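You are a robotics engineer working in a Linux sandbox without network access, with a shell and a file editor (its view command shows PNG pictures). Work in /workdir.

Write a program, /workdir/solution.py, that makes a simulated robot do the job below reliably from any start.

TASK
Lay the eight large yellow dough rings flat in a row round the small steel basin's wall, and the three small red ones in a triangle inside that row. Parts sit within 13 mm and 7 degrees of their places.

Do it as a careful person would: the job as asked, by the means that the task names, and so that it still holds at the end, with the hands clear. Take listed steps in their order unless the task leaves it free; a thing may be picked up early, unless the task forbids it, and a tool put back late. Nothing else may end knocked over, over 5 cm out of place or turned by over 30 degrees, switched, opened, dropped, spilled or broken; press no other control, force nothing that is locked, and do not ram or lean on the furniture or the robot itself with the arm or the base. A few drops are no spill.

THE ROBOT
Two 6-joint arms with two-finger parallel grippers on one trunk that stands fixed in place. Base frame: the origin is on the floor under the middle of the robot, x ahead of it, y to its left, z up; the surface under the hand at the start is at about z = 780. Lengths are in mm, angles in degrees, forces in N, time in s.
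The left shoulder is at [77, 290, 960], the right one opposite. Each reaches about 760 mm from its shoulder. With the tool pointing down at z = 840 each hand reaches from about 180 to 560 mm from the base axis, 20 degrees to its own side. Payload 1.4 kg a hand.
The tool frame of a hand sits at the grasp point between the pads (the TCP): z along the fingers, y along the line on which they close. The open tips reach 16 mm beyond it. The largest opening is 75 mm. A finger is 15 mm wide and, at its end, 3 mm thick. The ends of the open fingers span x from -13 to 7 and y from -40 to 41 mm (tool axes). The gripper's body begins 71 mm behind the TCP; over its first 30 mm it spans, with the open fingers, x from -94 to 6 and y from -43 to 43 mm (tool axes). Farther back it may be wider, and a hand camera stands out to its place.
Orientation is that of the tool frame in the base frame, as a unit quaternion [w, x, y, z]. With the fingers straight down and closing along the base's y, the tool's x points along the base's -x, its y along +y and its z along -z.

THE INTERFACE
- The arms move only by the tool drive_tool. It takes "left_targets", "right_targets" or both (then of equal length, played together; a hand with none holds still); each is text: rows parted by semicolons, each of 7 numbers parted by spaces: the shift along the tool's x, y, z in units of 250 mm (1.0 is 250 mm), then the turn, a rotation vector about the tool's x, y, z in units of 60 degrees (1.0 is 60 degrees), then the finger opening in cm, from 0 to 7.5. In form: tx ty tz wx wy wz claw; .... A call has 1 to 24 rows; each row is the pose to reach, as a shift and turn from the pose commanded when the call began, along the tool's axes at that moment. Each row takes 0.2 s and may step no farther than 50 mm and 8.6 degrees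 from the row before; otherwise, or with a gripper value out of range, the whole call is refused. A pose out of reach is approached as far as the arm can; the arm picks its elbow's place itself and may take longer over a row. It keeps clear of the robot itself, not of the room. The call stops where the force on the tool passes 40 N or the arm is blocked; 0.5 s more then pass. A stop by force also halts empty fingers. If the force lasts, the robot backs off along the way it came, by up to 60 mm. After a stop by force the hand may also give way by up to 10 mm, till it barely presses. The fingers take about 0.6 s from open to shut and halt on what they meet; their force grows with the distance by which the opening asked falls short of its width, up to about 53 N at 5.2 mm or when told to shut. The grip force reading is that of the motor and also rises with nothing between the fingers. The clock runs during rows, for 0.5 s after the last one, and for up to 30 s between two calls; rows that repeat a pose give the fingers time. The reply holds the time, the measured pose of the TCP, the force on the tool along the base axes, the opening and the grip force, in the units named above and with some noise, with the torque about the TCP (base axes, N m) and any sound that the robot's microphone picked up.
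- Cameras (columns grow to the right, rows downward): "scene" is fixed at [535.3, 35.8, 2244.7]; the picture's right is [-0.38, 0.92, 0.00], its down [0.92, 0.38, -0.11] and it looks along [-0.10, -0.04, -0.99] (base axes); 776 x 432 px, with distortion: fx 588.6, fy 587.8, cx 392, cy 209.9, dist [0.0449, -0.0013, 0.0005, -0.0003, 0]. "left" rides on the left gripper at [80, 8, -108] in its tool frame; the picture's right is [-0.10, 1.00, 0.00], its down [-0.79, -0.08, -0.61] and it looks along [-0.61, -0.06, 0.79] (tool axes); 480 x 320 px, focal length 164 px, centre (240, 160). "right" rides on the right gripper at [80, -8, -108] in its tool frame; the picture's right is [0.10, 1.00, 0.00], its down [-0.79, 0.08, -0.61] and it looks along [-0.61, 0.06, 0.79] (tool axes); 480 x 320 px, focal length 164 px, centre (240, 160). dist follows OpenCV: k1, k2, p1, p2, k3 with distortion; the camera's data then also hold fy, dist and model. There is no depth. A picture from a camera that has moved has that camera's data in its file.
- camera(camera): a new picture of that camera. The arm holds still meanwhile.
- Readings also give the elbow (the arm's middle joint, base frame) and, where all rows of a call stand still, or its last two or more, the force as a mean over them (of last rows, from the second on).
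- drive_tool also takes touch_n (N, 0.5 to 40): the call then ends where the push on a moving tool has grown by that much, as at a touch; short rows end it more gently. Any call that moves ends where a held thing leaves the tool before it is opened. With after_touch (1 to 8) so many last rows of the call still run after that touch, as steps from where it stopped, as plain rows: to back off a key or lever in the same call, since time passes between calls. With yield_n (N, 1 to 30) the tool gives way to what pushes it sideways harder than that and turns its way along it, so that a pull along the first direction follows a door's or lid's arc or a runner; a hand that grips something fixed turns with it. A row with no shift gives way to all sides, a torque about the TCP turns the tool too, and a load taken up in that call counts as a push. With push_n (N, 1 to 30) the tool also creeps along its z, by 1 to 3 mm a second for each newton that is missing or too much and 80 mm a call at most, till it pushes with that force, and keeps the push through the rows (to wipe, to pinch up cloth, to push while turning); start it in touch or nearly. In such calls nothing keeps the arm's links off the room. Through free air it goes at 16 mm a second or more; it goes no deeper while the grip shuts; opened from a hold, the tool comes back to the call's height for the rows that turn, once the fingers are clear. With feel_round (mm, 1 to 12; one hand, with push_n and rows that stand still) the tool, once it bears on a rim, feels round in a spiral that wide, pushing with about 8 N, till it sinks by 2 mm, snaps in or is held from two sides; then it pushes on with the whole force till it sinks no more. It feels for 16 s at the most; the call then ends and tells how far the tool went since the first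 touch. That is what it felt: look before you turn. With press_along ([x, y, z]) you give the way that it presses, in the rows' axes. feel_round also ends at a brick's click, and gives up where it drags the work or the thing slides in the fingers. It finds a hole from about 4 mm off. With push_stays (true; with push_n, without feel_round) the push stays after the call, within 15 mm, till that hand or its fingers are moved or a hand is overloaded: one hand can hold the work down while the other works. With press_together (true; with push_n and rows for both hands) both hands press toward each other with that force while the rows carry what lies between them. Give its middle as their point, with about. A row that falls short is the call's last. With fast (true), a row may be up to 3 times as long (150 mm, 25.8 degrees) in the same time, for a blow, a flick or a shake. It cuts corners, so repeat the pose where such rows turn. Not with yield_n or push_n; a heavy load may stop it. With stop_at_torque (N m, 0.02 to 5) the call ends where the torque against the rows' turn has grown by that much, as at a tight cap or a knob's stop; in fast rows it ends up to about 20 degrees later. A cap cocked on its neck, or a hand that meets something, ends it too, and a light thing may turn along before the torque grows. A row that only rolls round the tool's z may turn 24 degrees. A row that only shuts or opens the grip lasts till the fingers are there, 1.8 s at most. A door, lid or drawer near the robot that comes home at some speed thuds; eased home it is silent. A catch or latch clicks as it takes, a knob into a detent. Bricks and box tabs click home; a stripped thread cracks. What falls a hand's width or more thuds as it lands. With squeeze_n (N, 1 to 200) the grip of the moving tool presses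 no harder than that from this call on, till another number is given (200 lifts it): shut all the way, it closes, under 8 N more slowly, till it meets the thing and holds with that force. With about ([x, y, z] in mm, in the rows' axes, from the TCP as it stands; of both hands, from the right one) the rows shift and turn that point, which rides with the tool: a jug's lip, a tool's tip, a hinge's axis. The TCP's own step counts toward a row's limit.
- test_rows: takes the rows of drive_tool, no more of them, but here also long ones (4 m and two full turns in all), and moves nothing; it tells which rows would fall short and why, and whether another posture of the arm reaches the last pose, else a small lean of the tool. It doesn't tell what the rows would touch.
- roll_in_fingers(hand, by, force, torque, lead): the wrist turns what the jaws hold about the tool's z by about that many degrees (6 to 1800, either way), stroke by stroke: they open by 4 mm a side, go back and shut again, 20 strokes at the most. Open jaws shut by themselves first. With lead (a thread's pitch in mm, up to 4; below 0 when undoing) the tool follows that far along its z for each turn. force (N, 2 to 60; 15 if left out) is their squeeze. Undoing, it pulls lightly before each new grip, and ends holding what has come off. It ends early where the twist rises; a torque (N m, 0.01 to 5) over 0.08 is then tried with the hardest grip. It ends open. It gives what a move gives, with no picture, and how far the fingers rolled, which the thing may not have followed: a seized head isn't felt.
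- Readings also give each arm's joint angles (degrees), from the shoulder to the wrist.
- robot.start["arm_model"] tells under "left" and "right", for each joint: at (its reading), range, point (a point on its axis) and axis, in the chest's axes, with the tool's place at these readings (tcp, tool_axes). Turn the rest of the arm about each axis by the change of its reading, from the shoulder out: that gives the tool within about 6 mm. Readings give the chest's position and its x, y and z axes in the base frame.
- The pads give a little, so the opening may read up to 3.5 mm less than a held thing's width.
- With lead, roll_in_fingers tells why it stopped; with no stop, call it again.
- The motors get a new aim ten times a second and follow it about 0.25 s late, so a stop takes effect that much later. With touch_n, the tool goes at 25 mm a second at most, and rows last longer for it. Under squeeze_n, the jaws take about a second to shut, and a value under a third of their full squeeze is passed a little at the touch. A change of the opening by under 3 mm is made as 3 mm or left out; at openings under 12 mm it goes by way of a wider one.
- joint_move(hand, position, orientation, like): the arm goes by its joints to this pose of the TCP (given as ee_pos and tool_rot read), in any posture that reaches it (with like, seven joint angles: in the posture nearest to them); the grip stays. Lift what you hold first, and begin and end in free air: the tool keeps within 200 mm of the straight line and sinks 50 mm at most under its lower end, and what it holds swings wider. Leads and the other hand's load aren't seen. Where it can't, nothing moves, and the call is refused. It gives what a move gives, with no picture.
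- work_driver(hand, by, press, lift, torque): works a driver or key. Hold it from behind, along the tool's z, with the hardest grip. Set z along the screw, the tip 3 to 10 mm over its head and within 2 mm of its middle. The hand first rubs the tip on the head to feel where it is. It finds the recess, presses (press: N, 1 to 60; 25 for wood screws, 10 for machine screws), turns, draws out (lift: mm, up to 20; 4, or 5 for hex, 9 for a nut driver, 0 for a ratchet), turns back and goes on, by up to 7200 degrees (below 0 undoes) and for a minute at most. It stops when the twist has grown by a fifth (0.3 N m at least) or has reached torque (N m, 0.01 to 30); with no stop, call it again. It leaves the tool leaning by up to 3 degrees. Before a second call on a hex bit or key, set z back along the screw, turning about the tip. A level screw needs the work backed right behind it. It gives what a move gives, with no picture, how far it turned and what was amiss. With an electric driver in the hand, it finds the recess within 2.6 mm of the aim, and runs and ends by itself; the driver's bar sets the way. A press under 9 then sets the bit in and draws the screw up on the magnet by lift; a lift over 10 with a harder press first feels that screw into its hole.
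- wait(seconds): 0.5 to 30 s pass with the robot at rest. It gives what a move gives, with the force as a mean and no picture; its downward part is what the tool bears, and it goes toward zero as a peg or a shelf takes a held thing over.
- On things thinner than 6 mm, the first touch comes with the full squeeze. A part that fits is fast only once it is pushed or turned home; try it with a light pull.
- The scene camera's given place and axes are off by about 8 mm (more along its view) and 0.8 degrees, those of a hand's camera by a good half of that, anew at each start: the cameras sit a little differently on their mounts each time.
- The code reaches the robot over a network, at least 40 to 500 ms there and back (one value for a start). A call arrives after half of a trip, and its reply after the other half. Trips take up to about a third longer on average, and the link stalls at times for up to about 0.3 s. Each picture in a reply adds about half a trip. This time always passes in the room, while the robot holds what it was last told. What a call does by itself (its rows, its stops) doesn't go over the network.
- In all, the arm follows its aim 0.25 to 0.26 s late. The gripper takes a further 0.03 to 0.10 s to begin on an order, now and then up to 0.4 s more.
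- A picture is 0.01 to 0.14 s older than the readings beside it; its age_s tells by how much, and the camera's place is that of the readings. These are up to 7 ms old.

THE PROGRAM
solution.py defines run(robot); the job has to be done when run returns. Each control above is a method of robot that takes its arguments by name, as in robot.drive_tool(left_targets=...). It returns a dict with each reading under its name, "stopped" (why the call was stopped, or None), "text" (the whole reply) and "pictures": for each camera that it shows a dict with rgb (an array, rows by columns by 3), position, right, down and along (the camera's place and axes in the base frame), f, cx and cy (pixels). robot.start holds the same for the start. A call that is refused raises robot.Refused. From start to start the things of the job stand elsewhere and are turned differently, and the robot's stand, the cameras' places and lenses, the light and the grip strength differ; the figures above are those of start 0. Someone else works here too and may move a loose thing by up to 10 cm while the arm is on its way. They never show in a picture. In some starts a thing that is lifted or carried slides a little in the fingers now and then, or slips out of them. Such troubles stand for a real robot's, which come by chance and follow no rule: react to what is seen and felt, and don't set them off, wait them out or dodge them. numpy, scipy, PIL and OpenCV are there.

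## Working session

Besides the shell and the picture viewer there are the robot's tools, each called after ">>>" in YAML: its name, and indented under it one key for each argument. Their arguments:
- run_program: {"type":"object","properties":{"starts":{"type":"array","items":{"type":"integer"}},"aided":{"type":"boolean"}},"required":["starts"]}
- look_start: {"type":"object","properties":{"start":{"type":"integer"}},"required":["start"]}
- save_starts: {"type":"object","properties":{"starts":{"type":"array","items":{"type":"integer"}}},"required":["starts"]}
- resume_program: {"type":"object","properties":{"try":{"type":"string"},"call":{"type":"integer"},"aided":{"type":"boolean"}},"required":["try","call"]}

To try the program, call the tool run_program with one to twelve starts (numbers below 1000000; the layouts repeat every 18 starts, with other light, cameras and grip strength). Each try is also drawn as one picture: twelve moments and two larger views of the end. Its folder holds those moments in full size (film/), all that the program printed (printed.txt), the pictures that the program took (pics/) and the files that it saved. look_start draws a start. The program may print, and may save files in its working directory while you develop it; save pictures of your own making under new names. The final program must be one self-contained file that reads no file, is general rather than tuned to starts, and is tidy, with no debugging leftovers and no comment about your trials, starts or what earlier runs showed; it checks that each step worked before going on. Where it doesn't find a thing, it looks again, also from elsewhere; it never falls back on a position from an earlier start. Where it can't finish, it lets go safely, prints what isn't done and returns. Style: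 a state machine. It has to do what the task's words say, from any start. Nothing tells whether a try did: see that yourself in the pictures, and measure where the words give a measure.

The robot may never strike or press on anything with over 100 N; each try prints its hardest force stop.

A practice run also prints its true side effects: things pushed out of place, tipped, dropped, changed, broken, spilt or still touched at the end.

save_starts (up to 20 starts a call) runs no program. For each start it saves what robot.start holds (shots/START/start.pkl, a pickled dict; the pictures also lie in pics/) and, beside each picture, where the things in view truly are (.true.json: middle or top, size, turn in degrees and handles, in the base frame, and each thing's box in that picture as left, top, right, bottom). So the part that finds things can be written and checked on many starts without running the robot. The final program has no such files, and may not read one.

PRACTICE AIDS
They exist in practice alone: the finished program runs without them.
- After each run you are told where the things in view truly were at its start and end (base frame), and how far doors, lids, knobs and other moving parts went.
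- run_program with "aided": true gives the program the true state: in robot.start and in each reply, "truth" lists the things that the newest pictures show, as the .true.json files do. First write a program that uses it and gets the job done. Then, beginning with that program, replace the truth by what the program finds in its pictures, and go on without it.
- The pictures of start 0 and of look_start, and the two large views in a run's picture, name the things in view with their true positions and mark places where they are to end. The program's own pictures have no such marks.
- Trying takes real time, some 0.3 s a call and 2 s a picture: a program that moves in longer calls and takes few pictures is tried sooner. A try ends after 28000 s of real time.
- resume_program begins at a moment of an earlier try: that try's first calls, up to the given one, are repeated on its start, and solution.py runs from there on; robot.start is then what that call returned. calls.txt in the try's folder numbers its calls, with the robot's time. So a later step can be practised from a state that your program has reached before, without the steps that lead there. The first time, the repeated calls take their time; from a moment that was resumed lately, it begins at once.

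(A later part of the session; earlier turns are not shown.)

```bash
cd /workdir/dev && wc -l p*.py && cat build.sh && cat p0_head.py && cat p1_vision.py
```

```text
  173 p0_head.py
  297 p1_vision.py
  429 p2_arm.py
  354 p3_plan.py
  417 p4_job.py
   99 p5_dbg.py
 1769 total
#!/bin/bash
cd /workdir/dev
if [ "$1" = final ]; then cat p0_head.py p1_vision.py p2_arm.py p3_plan.py p4_job.py | grep -v '#DBG' > ../solution.py
else cat p0_head.py p1_vision.py p2_arm.py p3_plan.py p4_job.py p5_dbg.py > ../solution.py; fi
python -m py_compile ../solution.py && wc -l ../solution.py
"""Lay eight yellow dough rings round the basin's wall and three red ones inside them.

The job is a state machine that looks afresh before every transfer:

    SURVEY -> CALIBRATE -> SURVEY -> DECIDE -> APPROACH -> GRASP -> CARRY -> LAY -> INSPECT
           -> SURVEY -> DECIDE -> ... -> INSPECT -> SURVEY -> DECIDE -> FINISH

SEARCH looks for rings that the scene camera doesn't show, and RECOVER follows any stop.

The scene camera tells what lies where; the hand cameras guide each grasp and each
setting down.  A ring is held across its width, too lightly to dent it.  Where the hand
that reaches a ring does not reach its place, it lays it down within reach of the other.

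Lengths are in mm and angles in degrees, in the base frame unless said otherwise.
"""
from collections import Counter
from contextlib import suppress
from copy import copy
from dataclasses import dataclass, field, replace
from enum import Enum

import cv2
import numpy as np
from scipy import ndimage
from scipy.optimize import least_squares
from scipy.spatial.transform import Rotation

# The things of the job.
TABLE_Z = 780.0
BOARD_Z = 792.0
FLOOR_Z = 784.0                               # the basin's floor
FLOOR_RADIUS = 103.0
RIM_Z, RIM_RADIUS, RIM_TUBE = 815.0, 119.0, 2.5
TUBE = 5.0                                    # radius of the strand of dough
RADIUS = {"yellow": 21.7, "red": 13.7}        # of the circle that the strand follows
COUNT = {"yellow": 8, "red": 3}
PATTERN = {"yellow": 75.0, "red": 25.5}       # from the basin's middle to the rings' middles
GRIP = {"yellow": 50.3, "red": 35.3}          # the opening that holds a ring with about 1 N
FLAT = {"yellow": 10.0, "red": 16.0}          # a ring that seems to lean less than this lies flat
TOLERANCE = 8.0                               # a ring farther than this from its place is laid anew

# The hand, in its tool frame.
TIP_Z = 16.0
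FINGER_Z = np.r_[TIP_Z:-25:-4, -32, -42, -52]                 # where a finger's sections are taken
FINGER_BACK = np.minimum(-2.5 - 1.05 * (TIP_Z - FINGER_Z), -5)
FINGER_FRONT = np.minimum(5 + 0.4 * (TIP_Z - FINGER_Z), 7)
FINGER_THICKNESS = np.interp(FINGER_Z, [-52, -37, -22, -11, 16], [24, 15, 7.5, 5.5, 3])
FINGERTIP = np.array([3.5, 1.7, TIP_Z])       # the corner that the camera sees; y from the pad
PINCH_X = -1.0                                # where the pads meet a ring
BODY = ((-94, 7), (-43, 43), (-110, -71))
WRIST = ((-90, 0), (-45, 45), (-200, -150))
CAMERA = ((62, 98), (-23, 23), (-125, -92))

UP = np.array([0.0, 0.0, 1.0])
DOWNWARD = np.diag([-1.0, 1.0, -1.0])         # the tool's axes with the fingers straight down


# ---------------------------------------------------------------------------- geometry

def norm(v):
    return np.linalg.norm(v, axis=-1)


def unit(v):
    return v / np.maximum(norm(v), 1e-9)[..., None]


def turn(vector):
    """The rotation matrices of rotation vectors (radians)."""
    return Rotation.from_rotvec(np.array(vector, float)).as_matrix()


def turn_vector(matrix):
    return Rotation.from_matrix(matrix).as_rotvec()


def about(axis, degrees):
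    """Rotations by the given angles about axis 0, 1 or 2."""
    return turn(np.multiply.outer(np.radians(degrees), np.eye(3)[axis]))


def heading(degrees):
    """Level unit vectors."""
    a = np.radians(degrees)
    return np.stack([np.cos(a), np.sin(a), np.zeros_like(a)], -1)


def bearing(v):
    return np.degrees(np.arctan2(v[..., 1], v[..., 0]))


def angle_between(a, b):
    return np.degrees(np.arccos(np.clip(np.sum(a * b, -1), -1, 1)))


def apart(a, b):
    """The level distance between points."""
    return norm((a - b)[..., :2])


def at_height(point, z):
    return np.array([point[0], point[1], z])


def spokes(normal, count):
    """Unit vectors spread evenly round a normal."""
    first = unit(np.cross(normal, [0.6, 0.8, 0.0]))
    a = np.arange(count) * 2 * np.pi / count
    return np.outer(np.cos(a), first) + np.outer(np.sin(a), np.cross(normal, first))


def corners(box):
    return np.stack(np.meshgrid(*box), -1).reshape(-1, 3).astype(float)


def finger(opening, side):
    """Points round one finger (side -1 or 1): six for each section, from the tip up."""
    x = np.repeat(np.linspace(FINGER_BACK, FINGER_FRONT, 3, axis=1), 2, axis=1)
    y = side * (opening / 2 + np.outer(FINGER_THICKNESS, [0, 1] * 3))
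    return np.stack(np.broadcast_arrays(x, y, FINGER_Z[:, None]), -1)


def fingertips(opening):
    return np.vstack([finger(opening, side)[0] for side in (-1, 1)])


def shrink(vector, by):
    """What is left of a vector beyond a dead zone."""
    return unit(vector) * max(norm(vector) - by, 0)


def excess(value, scale):
    """A cost that grows as the square of a positive value."""
    return (np.maximum(value, 0) / scale) ** 2


@dataclass(eq=False)
class Ring:
    kind: str
    centre: np.ndarray
    normal: np.ndarray = field(default_factory=UP.copy)
    quality: float = 0.0                      # the share of its visible outline that was found
    sightings: list = field(default_factory=list)     # (view, centre in that view)
    examined: bool = False                    # a hand camera has measured how it lies
    faulty: bool = False                      # it rests on another ring or on the wall
    tries: int = 0

    @property
    def radius(self):
        return RADIUS[self.kind]

    @property
    def width(self):
        return 2 * (self.radius + TUBE)

    @property
    def tilt(self):
        return float(angle_between(self.normal, UP))

    def carried(self, position, rotation):
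        """From the frame of a tool at this pose to the base frame."""
        return Ring(self.kind, position + rotation @ self.centre, rotation @ self.normal)

    def in_tool(self, position, rotation):
        return self.carried(-position @ rotation, rotation.T)

    def distance(self, points):
        """From points to the ring's surface."""
        d = points - self.centre
        along = d @ self.normal
        across = np.sqrt(np.maximum(np.sum(d * d, -1) - along ** 2, 0))
        return np.hypot(across - self.radius, along) - TUBE


# ---------------------------------------------------------------------------- pictures

class View:
    """A picture with its camera's pose and the colour maps that the fits work on."""

    def __init__(self, picture):
        self.position = np.array(picture["position"], float)
        axes = np.array([picture["right"], picture["down"], picture["along"]], float).T
        self.axes = Rotation.from_matrix(axes).as_matrix()
        self.focal = np.array([picture["f"], picture.get("fy", picture["f"])])
        self.middle = np.array([picture["cx"], picture["cy"]]) - 0.5
        self.lens = np.array(picture.get("dist", np.zeros(5)), float)
        self.rgb = cv2.GaussianBlur(picture["rgb"].astype(np.float32), (0, 0), 0.7)
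        r, g, b = self.rgb.transpose(2, 0, 1)
        self.yellowness = (g - b) / (g + 25)
        self.redness = (r - g) / (r + g + 25)
        cloth = (self.yellowness > 0.27) & (abs(self.redness) < 0.09) & (g > 60)
        self.cloth, self.cloth_chroma = 0.41, 85.0
        if cloth.sum() > 2000:
            self.cloth, self.cloth_chroma = np.median(self.yellowness[cloth]), np.median((g - b)[cloth])
        not_red = np.clip((0.26 - self.redness) / 0.08, 0, 1)
        self.maps = {                         # each runs from 0 off the thing to 1 on it
            "yellow": np.clip((self.yellowness - self.cloth - 0.03) / 0.16, 0, 1) * not_red,
            "red": np.clip((self.redness - 0.26) / 0.2, 0, 1),
            "steel": np.clip((self.cloth - 0.06 - self.yellowness) / (self.cloth - 0.12), 0, 1),
        }

    def project(self, points):
        local = (points - self.position) @ self.axes
        u = local[..., :2] / np.maximum(local[..., 2:], 1.0)
        if self.lens.any():
            k1, k2, p1, p2, k3 = self.lens
            x, y = u[..., 0], u[..., 1]
            r2 = x * x + y * y
            k = 1 + r2 * (k1 + r2 * (k2 + r2 * k3))
            u = np.stack([x * k + 2 * p1 * x * y + p2 * (r2 + 2 * x * x),
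                          y * k + 2 * p2 * x * y + p1 * (r2 + 2 * y * y)], -1)
        return u * self.focal + self.middle

    def pixels_per_mm(self, point):
        return self.focal[0] / max((point - self.position) @ self.axes[:, 2], 20.0)

    def sample(self, image, pixels):
        """Values of an image at pixels; NaN outside the picture and where it is hidden."""
        return ndimage.map_coordinates(image, [pixels[..., 1], pixels[..., 0]], order=1, cval=np.nan)

    def hull(self, points, margin):
        """The pixels in the convex hull of these points, and within a margin round it."""
        mask = np.zeros(self.rgb.shape[:2], np.uint8)
        pixels = np.clip(self.project(points.reshape(-1, 3)), -5000, 5000)
        cv2.fillConvexPoly(mask, cv2.convexHull(np.int32(np.round(pixels))), 1)
        return cv2.dilate(mask, np.ones((2 * margin + 1,) * 2, np.uint8)) > 0

    def hide(self, points, margin=2):
        """Leave the hull of these points out of all fits."""
        hidden = self.hull(points, margin)
        for image in self.maps.values():
            image[hidden] = np.nan

    def allow_for_glare(self, rim):
        """Inside the basin, where glare makes them pale, tell the rings by any strong colour."""
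        inside = self.hull(rim + (RIM_RADIUS - 8) * spokes(UP, 36), 0)
        r, g, b = self.rgb.transpose(2, 0, 1)
        for kind, chroma in (("yellow", g - b - np.maximum(r - g - 30, 0)), ("red", r - g)):
            strong = np.clip((chroma / self.cloth_chroma - 0.4) / 0.4, 0, 1)
            self.maps[kind] = np.maximum(self.maps[kind], inside * strong)

    def unsquashed(self, centre, axis, ratio):
        """The view in which a thing that is squashed along an axis has its own shape again."""
        squash = np.eye(3) + (ratio - 1) * np.outer(axis, axis)
        view = copy(self)
        view.position, view.axes = centre + np.linalg.solve(squash, self.position - centre), squash @ self.axes
        return view


class Grid:
    """A level grid of cells on which pictures are seen from straight above."""
    CELL = 2.0

    def __init__(self, low, high):
        self.low = np.array(low[:2], float)
        x, y = (np.arange(a, b, self.CELL) for a, b in zip(low[:2], high[:2]))
        self.xy = np.stack(np.meshgrid(x, y, indexing="ij"), -1)

    def resample(self, view, image, z):
        points = np.dstack([self.xy, np.full(self.xy.shape[:2], z)])
        return view.sample(image, view.project(points))

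    def band_mean(self, values, inner, outer):
        """Round each cell: the mean of the seen values in an annulus, and the share seen."""
        n = int(outer / self.CELL) + 1
        r = self.CELL * np.hypot(*np.mgrid[-n:n + 1, -n:n + 1])
        kernel = ((r >= inner) & (r <= outer)).astype(np.float32)
        total, seen = (cv2.filter2D(a.astype(np.float32), -1, kernel / kernel.sum(),
                                    borderType=cv2.BORDER_CONSTANT)
                       for a in (np.nan_to_num(values), np.isfinite(values)))
        return total / np.maximum(seen, 0.05), seen

    def peaks(self, score, least, spacing):
        """The places of the local maxima, best first."""
        size = 2 * int(spacing / self.CELL) + 1
        top = (score >= ndimage.maximum_filter(score, size)) & (score > least)
        return self.xy[top][np.argsort(-score[top])]

    def look_up(self, values, points):
        cell = np.round((points[..., :2] - self.low) / self.CELL).astype(int)
        cell = np.clip(cell, 0, np.array(values.shape) - 1)
        return values[cell[..., 0], cell[..., 1]]


WORKSPACE = ((140.0, -740.0), (860.0, 760.0))


def outline(eye, centre, normal, radius, tube, count):
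    """Points on a torus's outer, then inner outline, with their outward and lengthwise directions."""
    out = spokes(normal, count)
    strand, along = centre + radius * out, np.cross(normal, out)
    side = unit(np.cross(strand - eye, along)) * np.sign((eye - centre) @ normal)
    return (np.vstack([strand + tube * side, strand - tube * side]),
            np.vstack([side, -side]), np.vstack([along, along]), strand)


def trace_edges(view, kind, centre, normal, reach):
    """Search up to reach pixels across a modelled outline for the edge in the picture.

    Returns the outline's points, the edge's offsets from them (pixels, outward), how a
    shift of each point changes its offset, which edges were found and which were in view.
    """
    shape = (RIM_RADIUS, RIM_TUBE, 120) if kind == "steel" else (RADIUS[kind], TUBE, 40)
    points, outward, along, strand = outline(view.position, centre, normal, *shape)
    rays = unit(points - view.position)
    if kind == "steel":
        visible = np.arange(len(points)) < len(strand)
    else:
        visible = norm(np.cross(rays[:, None], strand - view.position)).min(1) > TUBE - 0.4
    visible &= (points - view.position) @ view.axes[:, 2] > 25
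    pixels = view.project(points)
    slopes = np.stack([(view.project(points + 0.1 * e) - pixels) / 0.1 for e in np.eye(3)], -1)
    tangent = unit(np.einsum("nij,nj->ni", slopes, along))
    across = np.column_stack([tangent[:, 1], -tangent[:, 0]])
    across *= np.sign(np.einsum("ni,nij,nj->n", across, slopes, outward))[:, None]

    steps = np.arange(-reach - 1.5, reach + 1.6, 0.5)
    profile = view.sample(view.maps[kind], pixels[:, None] + steps[:, None] * across[:, None])
    visible &= np.isfinite(profile[:, abs(steps) < 1.6]).all(1)
    fall = np.nan_to_num(profile[:, :-4] - profile[:, 4:])
    steps = steps[2:-2]
    best = np.argmax((fall * (1 - 0.3 * (steps / reach) ** 2))[:, 1:-1], 1) + 1
    a, b, c = (fall[np.arange(len(fall)), best + i] for i in (-1, 0, 1))
    found = visible & (b > 0.25)
    offsets = steps[best] + np.clip(0.25 * (a - c) / np.minimum(a - 2 * b + c, -1e-3), -0.75, 0.75)
    return points, offsets, np.einsum("ni,nij->nj", across, slopes), found, visible


def fit_outline(kind, sightings, normal, spread, tilt_spread, capture=4.0):
    """Fit one normal, and a centre for each (view, centre) sighting, to the edges seen.

    spread (mm; along x, y, z) and tilt_spread tell how well the guess is known, capture
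    how far off its outline may be.  Returns the centres, the normal, and for each
    sighting the share of the visible outline that fits and the share that is visible.
    """
    views = [view for view, _ in sightings]
    guess = np.array([centre for _, centre in sightings], float)
    centres, first_normal, count = guess.copy(), normal, len(views)
    swell = np.zeros(count)                   # blur makes an outline seem wider, in pixels
    stiffness = np.r_[np.tile(np.r_[1 / np.asarray(spread, float), 2.0], count),
                      np.full(3, 1 / np.radians(tilt_spread))] ** 2
    for part in (1.0, 0.8, 0.6, 0.4, 0.3, 0.3, 0.3):
        error = np.r_[np.column_stack([guess - centres, -swell]).ravel(), np.cross(normal, first_normal)]
        matrix, pull = np.diag(stiffness), stiffness * error
        quality, seen = [], []
        for i, view in enumerate(views):
            scale = view.pixels_per_mm(centres[i])
            reach = max(1.5, np.ceil(2 * part * capture * scale) / 2)
            points, offsets, slopes, found, visible = trace_edges(view, kind, centres[i], normal, reach)
            misfit = offsets - swell[i]
            rows = np.zeros((len(points), len(pull)))
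            rows[:, 4 * i:4 * i + 3], rows[:, 4 * i + 3] = slopes, 1.0
            rows[:, -3:] = np.cross(points - centres[i], slopes)
            weights = found / (1 + (misfit / (0.35 * reach)) ** 2)
            matrix += rows.T @ (rows * weights[:, None])
            pull += rows.T @ (misfit * weights)
            fits = found * np.exp(-(misfit / (0.6 + 0.4 * scale)) ** 2)
            quality.append(fits.sum() / max(visible.sum(), 1))
            seen.append(visible.mean() * (2 if kind == "steel" else 1))
        step = np.linalg.solve(matrix, pull)
        centres += step[:-3].reshape(count, 4)[:, :3]
        swell += step[3:-3:4]
        normal = turn(step[-3:]) @ normal
    return centres, normal, quality, seen


def leanings(normal):
    """A normal and others that lean from it by up to 45 degrees."""
    leant = [np.cos(a) * normal + np.sin(a) * spokes(normal, n)
             for a, n in ((np.radians(15), 6), (np.radians(30), 10), (np.radians(45), 14))]
    return np.vstack([normal, *leant])


def likely_poses(view, kind, centre, normal, search):
    """Coarse search round a guess: the best few (centre, normal) with unlike normals."""
    steps = np.linspace(-search, search, 2 * int(search / 2.5) + 1)
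    axes = spokes(normal, 4)[:2]
    shifts = np.stack(np.meshgrid(steps, steps), -1).reshape(-1, 2) @ axes
    moved = (view.project(centre + shifts) - view.project(centre))[:, None]
    poses = []
    for leant in leanings(normal):
        flanks, _, _, strand = outline(view.position, centre, leant, RADIUS[kind], TUBE + 4, 20)
        values = view.sample(view.maps[kind], view.project(np.vstack([strand, flanks])) + moved)
        on, outside, inside = np.split(values, 3, axis=1)
        contrast = on - 0.4 * outside - 0.6 * inside
        score = np.nansum(contrast, 1) / np.maximum(np.isfinite(contrast).sum(1), 11)
        poses.append((score.max(), centre + shifts[np.argmax(score)], leant))
    poses.sort(key=lambda pose: -pose[0])
    chosen = []
    for score, place, leant in poses:
        if score > max(0.2, 0.7 * poses[0][0]) and all(angle_between(leant, n) > 25 for _, n in chosen):
            chosen.append((place, leant))
    return chosen[:3]


def locate_ring(view, guess, search, spread, tilt_spread=40.0):
    """The ring near a guess, fitted to this view and to the guess's earlier sightings, or None."""
    best, best_score = None, 0.0
    for centre, normal in likely_poses(view, guess.kind, guess.centre, guess.normal, search):
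        sightings = [(view, centre)] + guess.sightings
        centres, normal, quality, seen = fit_outline(guess.kind, sightings, normal, spread, tilt_spread)
        turned = angle_between(normal, guess.normal)      # one view fits two ways of leaning alike
        score = np.mean(quality) - 0.002 * turned
        if quality[0] > 0.5 and seen[0] > 0.35 and turned < min(3 * tilt_spread + 20, 55) and score > best_score:
            fitted = [(v, c) for (v, _), c in zip(sightings, centres)]
            best, best_score = Ring(guess.kind, centres[0], normal, quality[0], fitted), score
    return best


def find_rings(view, grid, resting, spread, tilt_spread):
    """All rings on a part of the table, the surest first; resting(kind, point) tells how one would lie."""
    rings = []
    for kind, radius in RADIUS.items():
        values = grid.resample(view, view.maps[kind], TABLE_Z + 12)
        on, seen = grid.band_mean(values, radius - 4, radius + 4)
        hole, _ = grid.band_mean(values, 0, radius - 8)
        labels, count = ndimage.label(values > 0.5)
        blobs = [grid.xy[labels == label] for label in range(1, count + 1)]
        blobs = [cells for cells in blobs if 0.3 < len(cells) * grid.CELL ** 2 / (4 * np.pi * radius * TUBE) < 1.8]
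        found = []
        for seed in [*grid.peaks((on - hole) * (seen > 0.4), 0.25, 12), *(cells.mean(0) for cells in blobs)]:
            guess = resting(kind, seed)
            if all(apart(guess.centre, ring.centre) > 10 for ring in found):
                found += filter(None, [locate_ring(view, guess, 7.5, spread, tilt_spread)])
        for cells in blobs:                   # from afar, a leaning ring may show no hole
            guess = resting(kind, cells.mean(0))
            if (view.pixels_per_mm(guess.centre) * (radius - TUBE) < 5
                    and abs(norm(cells - cells.mean(0)).max() - radius - TUBE) < 5):
                found.append(guess)
        for ring in sorted(found, key=lambda ring: -ring.quality):
            if all(other.kind != kind or apart(ring.centre, other.centre) > 10 for other in rings):
                rings.append(ring)
    return rings


def locate_basin(view, guess, capture, spread):
    """The basin's rim near a guess of its middle, or None."""
    centres, _, quality, seen = fit_outline("steel", [(view, guess)], UP, spread, 0.7, capture)
    return Ring("steel", centres[0]) if quality[0] > 0.45 and quality[0] * seen[0] > 0.1 else None


def find_basin(view, grid, spread):
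    values = grid.resample(view, view.maps["steel"], RIM_Z)
    edge = RIM_RADIUS + RIM_TUBE
    wall, seen = grid.band_mean(values, edge - 9, edge - 2)
    around, _ = grid.band_mean(values, edge + 2, edge + 9)
    seeds = grid.peaks((wall - around) * (seen > 0.4), 0.35, 40)[:3]
    return next(filter(None, (locate_basin(view, at_height(seed, RIM_Z), 8.0, spread) for seed in seeds)), None)


def find_fingertip(view, bare, point):
    """The direction to the fingertip near a point, or None; bare shows what is behind it."""
    left, top = np.round(view.project(point)).astype(int) - (20, 16)
    window = np.s_[top:top + 38, left:left + 41]
    front, back = (v.rgb[window][..., :2].mean(-1) for v in (view, bare))
    contrast = back - np.percentile(front[-8:], 15)
    cover = np.clip(((back - front) / np.maximum(contrast, 10) - 0.15) / 0.7, 0, 1)
    labels, _ = ndimage.label(cover > 0.5)
    if not labels[-12:].any():
        return None
    cover *= ndimage.binary_dilation(labels == np.bincount(labels[-12:].ravel())[1:].argmax() + 1, iterations=3)
    width = cover.sum(1)
    row = int(np.argmax(width >= 1.8))        # half the width of the blunt end, whatever the blur
    if not 3 <= row < 30:
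        return None
    column = np.average(np.arange(41), weights=cover[row - 1:row + 2].sum(0))
    if contrast[row - 3:row + 5, max(int(column) - 4, 0):int(column) + 6].min() < 25:
        return None
    pixel = (left + column, top + row - (width[row] - 1.8) / (width[row] - width[row - 1]))
    return unit(view.axes @ np.r_[(pixel - view.middle) / view.focal, 1])
```

```bash
cd /workdir/dev && cat p2_arm.py
```

```text
# ---------------------------------------------------------------------------- the arms

JOINTS = [0, 1, 3, 4, 5, 6]                   # of the seven readings; the third is a dummy
ELBOW, ROLL = 2, 5
TRAVEL_Z = 842.0                              # fingertips and rings pass over the basin from here up
ASKED_STEP, STEP = 2.1, 2.8                   # the fingers' shortest step: as it is asked for, and as it is made
FELT = 0.45                                   # N: the least squeeze that tells of a ring
TOUCH = 2.0                                   # N: a push that ends a careful move
SIZE_TRUST = {"steel": 0.6, "yellow": 0.55, "red": 0.18}      # in the distance that a thing's size tells of


class Stopped(Exception):
    """The robot ended a move early."""


class Slipping(Stopped):
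    """The robot took the held thing for lost; a light grip may set that off, too."""


class Touch(Stopped):
    """A careful move has met something."""


def posture(azimuth, pitch, yaw, roll):
    """The tool's axes for the angles of the arm's plane and of the wrist."""
    return about(2, azimuth) @ about(1, pitch) @ about(0, yaw) @ about(2, roll) @ DOWNWARD


def wrist_angles(azimuth, rotation):
    """The inverse of posture: pitch, yaw and roll."""
    m = about(2, -azimuth) @ rotation @ DOWNWARD
    return np.degrees([np.arctan2(m[..., 0, 2], m[..., 2, 2]), -np.arcsin(np.clip(m[..., 1, 2], -1, 1)),
                       np.arctan2(m[..., 1, 0], m[..., 1, 1])])


def upward(rotation):
    """The steepest way up that keeps a ring midway between the fingers."""
    return unit(UP - rotation[:, 1] * rotation[2, 1])


def phasor(degrees):
    return np.exp(1j * np.radians(degrees))


class Kinematics:
    """An arm that swings about the vertical, pitches thrice, yaws and rolls.

    Points in the arm's plane are complex numbers: height + 1j * distance from the base.
    """

    def __init__(self, start, side):
        model = start["arm_model"][side]
        chest, origin = np.array(start["chest axes"]), np.array(start["chest position"])
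        points = np.array(model["point"])[JOINTS] @ chest + origin
        axes = np.array(model["axis"])[JOINTS] @ chest
        tool = Rotation.from_matrix((np.array(model["tool_axes"]) @ chest).T).as_matrix()
        wrist = points[5] + axes[5] * ((points[4] - points[5]) @ axes[5])
        outward = unit(np.cross(axes[1], UP))
        self.base = at_height(points[0], 0.0)
        self.wrist = (wrist - np.array(model["tcp"]) @ chest - origin) @ tool
        chain = (np.vstack([points[1:4], wrist]) - self.base) @ (UP + 1j * outward)
        upper, fore, link = np.diff(chain)
        pitch, yaw, roll = wrist_angles(bearing(outward), tool)
        self.shoulder, self.upper, self.fore = chain[0], abs(upper), abs(fore)
        self.link = link / phasor(pitch)
        # The angles of the plane, the links and the wrist are gearing @ joints + zero.
        self.gearing = np.diag(np.sign([axes[0] @ UP, 1, 1, 1, axes[4] @ outward, axes[5] @ UP]))
        self.gearing[[2, 3, 3], [1, 1, 2]] = 1
        angles = np.r_[bearing(outward), np.angle([upper, fore], deg=True), pitch, yaw, roll]
        self.zero = angles - self.gearing @ np.array(model["at"])[JOINTS]
        self.limits = np.array(model["range"])[JOINTS].T
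        self.limits[0, ELBOW] = self.zero[1] - self.zero[2] + 7       # just short of straight

    def forward(self, joints):
        azimuth, upper, fore, pitch, yaw, roll = (joints @ self.gearing.T + self.zero).T
        rotation = posture(azimuth, pitch, yaw, roll)
        wrist = self.shoulder + self.upper * phasor(upper) + self.fore * phasor(fore) + self.link * phasor(pitch)
        place = self.base + heading(azimuth) * wrist.imag[..., None] + UP * wrist.real[..., None]
        return place - rotation @ self.wrist, rotation

    def inverse(self, position, rotation):
        """The joints for tool poses; out of reach, the elbow comes out straight."""
        wrist = position + rotation @ self.wrist - self.base
        azimuth = bearing(wrist)
        pitch, yaw, roll = wrist_angles(azimuth, rotation)
        span = wrist[..., 2] + 1j * norm(wrist[..., :2]) - self.shoulder - self.link * phasor(pitch)
        cosine = (abs(span) ** 2 - self.upper ** 2 - self.fore ** 2) / (2 * self.upper * self.fore)
        bend = np.degrees(np.arccos(np.clip(cosine, -1, 1)))
        upper = np.angle(span / (self.upper + self.fore * phasor(bend)), deg=True)
        return self.joints_for(np.stack([azimuth, upper, upper + bend, pitch, yaw, roll], -1))

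    def joints_for(self, angles):
        return (angles - self.zero) @ np.linalg.inv(self.gearing).T

    def outreach(self, joints):
        """How far the wrist is held out from the shoulder."""
        _, upper, fore, *_ = self.gearing @ joints + self.zero
        return (self.upper * phasor(upper) + self.fore * phasor(fore)).imag

    def margins(self, joints):
        return np.minimum(joints - self.limits[0], self.limits[1] - joints)

    def between(self, first, last):
        """Joints that ease the tool from one pose to another, straight in height and radius."""
        (start, end), turns = self.forward(np.array([first, last]))
        angle = max(np.degrees(norm(turn_vector(turns[0].T @ turns[1]))), abs(last - first)[[0, ROLL]].max())
        count = int(np.ceil(max(norm(end - start) / 26, angle / 5))) + 1
        part = 0.5 - 0.5 * np.cos(np.pi * np.arange(1, count + 1) / count)
        plain = first + np.outer(part, last - first)
        ends = np.array([(bearing(p - self.base), apart(p, self.base), p[2]) for p in (start, end)])
        azimuth, radius, height = (ends[0] + np.outer(part, ends[1] - ends[0])).T
        places = self.base + heading(azimuth) * radius[:, None] + np.outer(height, UP)
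        exact = self.inverse(places, self.forward(plain)[1])
        return np.where((self.margins(exact) > 0).all(1)[:, None], exact, plain)


class Arm:
    """An arm with its hand and camera, corrected for joint friction and for crooked readings."""
    FRICTION = np.array([0.5, 0.37, 1.0, 1.13, 0.9, 0.82])    # by how much a moving motor trails its aim
    SAG = np.array([0.0, 0.0, 0.21, 0.0, 0.0, 0.0])           # and by how much its load drags it on
    PER_MM = np.outer([0.0033, 0.0007], np.eye(6)[1])         # both grow with the arm's outreach
    PLAY = np.array([0.2, 0.06, 0.04, 0.08, 0.1, 0.05])       # by how much a link trails its motor
    SPREAD = np.array([2.5, 2.5, 2.5, 2.5, 2.5, 3.0, 25.0, 25.0, 4.0])    # of offsets and shift

    def __init__(self, robot, side, arms):
        self.robot, self.side, self.arms = robot, side, arms
        self.kinematics = Kinematics(robot.start, side)
        self.aim = self.motors(robot.start)   # the joints of the commanded pose
        self.read(robot.start)
        self.opening = min(self.width, 75.0)
        self.forget()
        view = View(robot.start["pictures"][side])
        position, rotation = self.pose()
        self.mount = self.given_mount = (view.position - position) @ rotation
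        self.mount_axes = rotation.T @ view.axes
        self.tip_rays = {-1: [], 1: []}       # from the camera to each fingertip, in the tool frame
        self.parked = False
        self.gripped = self.held = None       # the ring in the tool frame: as taken, and as last seen

    # Poses

    def motors(self, reply):
        rotation = Rotation.from_quat(np.roll(reply[self.side + "_tool_rot"], -1)).as_matrix()
        return self.kinematics.inverse(np.array(reply[self.side + "_ee_pos"]), rotation)

    def settle(self, motors):
        self.joints = motors - self.PLAY * np.clip((self.aim - motors) / 0.15, -1, 1)

    def read(self, reply):
        self.settle(self.motors(reply))
        self.width = reply[self.side + "_gripper_width"]
        self.squeeze = reply[self.side + "_gripper_force"]
        if reply["stopped"]:                  # then both arms are told to stay where they are
            for arm in self.arms:
                arm.aim = arm.motors(reply)
            reason = reply["stopped"]
            raise (Slipping if "left the tool" in reason else Touch if "as was asked" in reason else Stopped)(reason)

    def pose(self):
        position, rotation = self.kinematics.forward(self.joints + self.offsets)
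        return position + self.shift, rotation

    def solve(self, position, rotation):
        return self.kinematics.inverse(position - self.shift, rotation) - self.offsets

    def strain(self, position, rotation):
        """A cost for poses near the end of the arm's reach; infinite for those beyond it."""
        margins = self.kinematics.margins(self.solve(position, rotation))
        cost = excess([10, 10, 24, 10, 10, 10] - margins, np.array([5, 5, 12, 5, 5, 8])).sum(-1)
        return np.where((margins > [4, 4, 9, 3, 4, 4]).all(-1), cost, np.inf)

    def overhang(self, rotation):
        """How far the fingertips, or the ring that they hold, reach below the TCP."""
        lowest = (fingertips(self.opening) @ rotation[2]).min()
        if self.held:
            ring = self.held.carried(np.zeros(3), rotation)
            lowest = min(lowest, ring.centre[2] - ring.radius * norm(ring.normal[:2]) - TUBE)
        return -lowest

    def over(self, place, rotation, gap):
        """Where the TCP is when the held ring hangs over a place, with this gap under all."""
        return at_height(place - rotation @ self.held.centre, place[2] - TUBE + gap + self.overhang(rotation))

    def tucked(self, azimuth):
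        """Joints with the hand drawn in high above the table."""
        return self.kinematics.joints_for(np.array([azimuth, 8.0, 84.0, 0.0, 0.0, 0.0]))

    def azimuth(self, joints):
        return (self.kinematics.gearing @ joints + self.kinematics.zero)[0]

    # Moves

    def lag(self, joints, way):
        """How far the aims have to be ahead of joints that turn this way (signs)."""
        friction, sag = [self.FRICTION, self.SAG] + self.PER_MM * self.kinematics.outreach(joints)
        return way * (friction + self.PLAY) - sag

    def drive(self, aims, openings, **options):
        """Give the robot a row for each aim (joints) and opening."""
        openings = np.broadcast_to(openings, len(aims))
        for i in range(0, len(aims), 24):
            origin, frame = self.kinematics.forward(self.aim)
            positions, rotations = self.kinematics.forward(np.array(aims[i:i + 24]))
            rows = np.column_stack([(positions - origin) @ frame / 250,
                                    np.degrees(turn_vector(frame.T @ rotations)) / 60, openings[i:i + 24] / 10])
            text = "; ".join(" ".join(f"{value:.6f}" for value in row) for row in rows)
            reply = self.robot.drive_tool(**{self.side + "_targets": text}, **options)
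            self.aim, self.opening = aims[i:i + 24][-1], openings[i:i + 24][-1]
            self.read(reply)

    def glide(self, aims, stride=46.0, **options):
        """Pass through the aims in rows of at most this stride, and come to rest."""
        rows = []
        for first, last in zip([self.aim, *aims], aims):
            (start, end), turns = self.kinematics.forward(np.array([first, last]))
            angle = np.degrees(norm(turn_vector(turns[0].T @ turns[1])))
            rows.extend(np.linspace(first, last, int(max(norm(end - start) / stride, angle / 8)) + 2)[1:])
        self.drive(rows + [rows[-1]] * 2, self.opening, **options)

    def lead(self, path):
        """The aims that lead each joint along a path by as much as it trails."""
        aims, aim, reached, way = [], self.aim, self.joints, np.zeros(6, int)
        for joints in path:
            moving = abs(joints - reached) > 0.08
            new_way = np.where(moving, np.sign(joints - reached), way).astype(int)
            if (new_way != way).any() and not way.all():      # take up the slack before setting off
                aim = np.where(new_way != way, reached + self.lag(reached, new_way), aim)
                aims.append(aim)
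            aim = np.where(moving, joints + self.lag(joints, new_way), aim)
            aims.append(aim)
            reached, way = np.where(moving, joints, reached), new_way
        return aims

    def follow(self, goals, stride=46.0):
        """Move through the goals (joints); whether a slip was real is left to the next look."""
        for _ in range(8):
            path = [self.joints]
            for goal in np.clip(goals, *self.kinematics.limits):
                path.extend(self.kinematics.between(path[-1], goal))
            with suppress(Slipping):
                return self.glide(self.lead(path[1:]), stride)
        raise Stopped("the ring keeps slipping")

    def travel(self, position, rotation):
        """Go to a pose at travelling height, from another such pose or from the parking place."""
        goal = self.solve(position, rotation)
        goals = [self.tucked(self.azimuth(goal)), goal] if self.parked else [goal]
        self.parked = False
        self.follow(goals)

    def hover(self, position, rotation):
        self.travel(at_height(position, TRAVEL_Z + self.overhang(rotation)), rotation)

    def descent(self, position, rotation):
        """Joints for a lower pose, pitched a little if that spares the shoulder and elbow from turning back."""
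        pitches = np.arange(-3, 3.1, 0.25)
        axis = heading(self.azimuth(self.joints) + 90)
        goals = self.solve(position, turn(np.outer(np.radians(pitches), axis)) @ rotation)
        onward = (goals - self.joints)[:, 1:4] * (1, 1, -1)
        cost = excess(abs(pitches), 1.5) + excess((0.7, 1.2, 1.0) - onward, np.array([0.5, 1.0, 1.0])).sum(1)
        return np.clip(goals[np.argmin(cost)], *self.kinematics.limits)

    def lower(self, position, rotation):
        self.follow([self.descent(position, rotation)])

    def touch_down(self, position, rotation, beyond):
        """Creep down to a pose and a little beyond, then cease to push; tells whether the hand met something."""
        end, stopped_at = position - beyond * upward(rotation), np.inf
        for _ in range(4):
            aims = self.lead([self.descent(end, rotation)])
            try:
                self.glide(aims[:1])          # taking up the slack would pass for a touch
                self.glide(aims[-1:], 2.5, touch_n=TOUCH)
            except (Touch, Slipping):
                height = self.pose()[0][2]
                dbg("    stop at %.1f" % (height - position[2]))  #DBG
                if height < position[2] + 4 or height > stopped_at - 1:
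                    break
                stopped_at = height
            else:
                with suppress(Slipping):
                    self.glide([self.joints + self.lag(self.joints, 0)])
                break
        return self.pose()[0][2] > end[2] + 2.5

    def rise(self):
        """Go straight up to travelling height."""
        position, rotation = self.pose()
        self.follow([self.solve(at_height(position, max(position[2], TRAVEL_Z + self.overhang(rotation))), rotation)])

    def park(self):
        """Swing out of the scene camera's view; the move by joints also sets the commanded pose anew."""
        if self.parked:
            return
        self.follow([self.tucked(self.azimuth(self.joints))])
        goal = self.tucked(75.0 * np.sign(self.kinematics.base[1]))
        position, rotation = self.kinematics.forward(goal)
        reply = self.robot.joint_move(hand=self.side, position=position.tolist(),
                                      orientation=np.roll(Rotation.from_matrix(rotation).as_quat(), 1).tolist(),
                                      like=np.insert(goal, 2, 0.0).tolist())
        self.aim = goal
        self.read(reply)
        self.parked = True

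    # The fingers

    def open(self, opening):
        with suppress(Slipping):
            self.drive([self.aim], opening)
        dbg("    fingers %.1f -> %.1f / %.1f" % (opening, self.width, self.squeeze))  #DBG

    def take(self, ring, grip):
        """Close on a ring (in the tool frame) in short steps: longer ones overshoot and dent it."""
        self.open(grip + 2 * STEP)
        for _ in range(3):
            if self.width > grip + STEP / 2:
                self.open(self.width - ASKED_STEP)
        self.opening = self.width
        self.gripped = self.held = ring

    def let_go(self, opening):
        self.gripped = self.held = None
        self.open(opening)
        self.rise()

    # The camera

    def look(self):
        """A picture, posed in the table's frame, with the hand itself masked."""
        view = View(self.robot.camera(camera=self.side)["pictures"][self.side])
        rotation = view.axes @ self.mount_axes.T
        self.settle(self.kinematics.inverse(view.position - rotation @ self.given_mount, rotation))
        position, rotation = self.pose()
        view.position, view.axes = position + rotation @ self.mount, rotation @ self.mount_axes
        parts = [corners(((-30, 9), np.array([-1, 1]) * max(48, self.width / 2 + 28), (-100, -66)))]
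        for side in (-1, 1):
            parts += [finger(self.width, side)[:11], finger(self.width, side)[10:]]
        for part in parts:
            view.hide(position + part @ rotation.T)
        return view

    def check_held(self, view):
        """See how the ring now sits in the fingers, and mask it; tells whether it is seen or felt."""
        position, rotation = self.pose()
        guess = self.gripped.carried(position, rotation)
        round_again = view.unsquashed(guess.centre, rotation[:, 1], self.width / (guess.width + 0.6))
        seen = locate_ring(round_again, guess, 7.5, (4, 4, 2), 10.0)
        dbg_held(self, self.gripped, seen)  #DBG
        found = seen is not None and norm(seen.centre - guess.centre) < 16
        if found and seen.quality > 0.6:
            seen = seen.in_tool(position, rotation)
            shift, ray = seen.centre - self.gripped.centre, unit(seen.centre - self.mount)
            along = ray * (shift @ ray)       # this shows only in the ring's size
            pivot = shrink(np.cross(self.gripped.normal, seen.normal) * (0, 1, 0), np.radians(5))
            self.held = Ring(seen.kind, seen.centre - along + shrink(along, 2), turn(pivot) @ self.gripped.normal)
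        ring = self.held.carried(position, rotation)
        view.hide(ring.centre + ring.width / 2 * spokes(ring.normal, 16), 4)
        return found or self.squeeze > FELT

    @staticmethod
    def wide_tip(side):
        return (FINGERTIP + (0, 37.5, 0)) * (1, side, 1)

    def sight_fingertips(self, wide):
        """Find the fingertips in a picture taken wide open, against one taken nearly shut."""
        self.open(12.0)
        narrow = self.look()
        position, rotation = self.pose()
        for side, rays in self.tip_rays.items():
            ray = find_fingertip(wide, narrow, position + rotation @ self.wide_tip(side))
            if ray is not None:
                rays.append(ray @ rotation)

    def fit_mount(self):
        """Place the camera on the hand where the rays to both fingertips meet."""
        matrix, pull = np.eye(3) / 400, self.given_mount / 400
        for side, rays in self.tip_rays.items():
            if rays:
                ray = unit(np.median(rays, 0))
                across = np.eye(3) - np.outer(ray, ray)
                matrix, pull = matrix + across, pull + across @ self.wide_tip(side)
        self.mount = np.linalg.solve(matrix, pull)

    def knows_fingertips(self):
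        """Whether most sightings of each fingertip, and at least two, agree."""
        return all(rays and np.sum(angle_between(unit(np.median(rays, 0)), np.array(rays)) < 0.3) >= 2
                   for rays in self.tip_rays.values())

    def note(self, view, seen, place):
        """Remember that what the view shows as seen (a ring or the rim) lies at place on the table."""
        point = (seen.centre - view.position) @ view.axes
        distance, along = norm(point), np.outer(unit(point), unit(point))
        sideways, lengthways = 1.5 + distance / 300, 1 + distance ** 2 / (18000 * SIZE_TRUST[seen.kind])
        self.landmarks.append((self.joints, point, (np.eye(3) - along) / sideways + along / lengthways, place.copy()))

    def note_touch(self, height):
        """Remember that the lower fingertip stands on a surface of this height."""
        position, rotation = self.pose()
        tips = fingertips(self.width)
        tip, up = tips[np.argmin(tips @ rotation[2])], rotation[2] @ self.mount_axes
        self.landmarks.append((self.joints, (tip - self.mount) @ self.mount_axes, np.outer(up, up) / 1.2,
                               at_height(position + rotation @ tip, height)))

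    def anchor(self, view, seen, place):
        """Shift the arm's frame, till the next refit, so that what is seen comes to lie at place."""
        ray, shift = seen.centre - view.position, place - seen.centre
        shift -= ray * (1 - SIZE_TRUST[seen.kind]) * shift[2] / ray[2]
        self.shift, view.position = self.shift + shift, view.position + shift

    def forget(self):
        self.offsets, self.shift = np.zeros(6), np.zeros(3)       # from the readings to the table
        self.landmarks = []                   # (joints, point in the camera's frame, weights, place on the table)

    def refit(self):
        """Fit the joints' offsets and the shift to all landmarks."""
        if not self.landmarks:
            return
        joints, points, weights, places = map(np.array, zip(*self.landmarks))

        def misfits(x):
            position, rotation = self.kinematics.forward(joints + x[:6])
            in_tool = np.einsum("ni,nij->nj", places - position - x[6:], rotation)
            error = (in_tool - self.mount) @ self.mount_axes - points
            return np.r_[np.einsum("nij,nj->ni", weights, error).ravel(), x / self.SPREAD]

        fit = least_squares(misfits, np.r_[self.offsets, self.shift], loss="soft_l1", x_scale=self.SPREAD)
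        self.offsets, self.shift = fit.x[:6], fit.x[6:]
```

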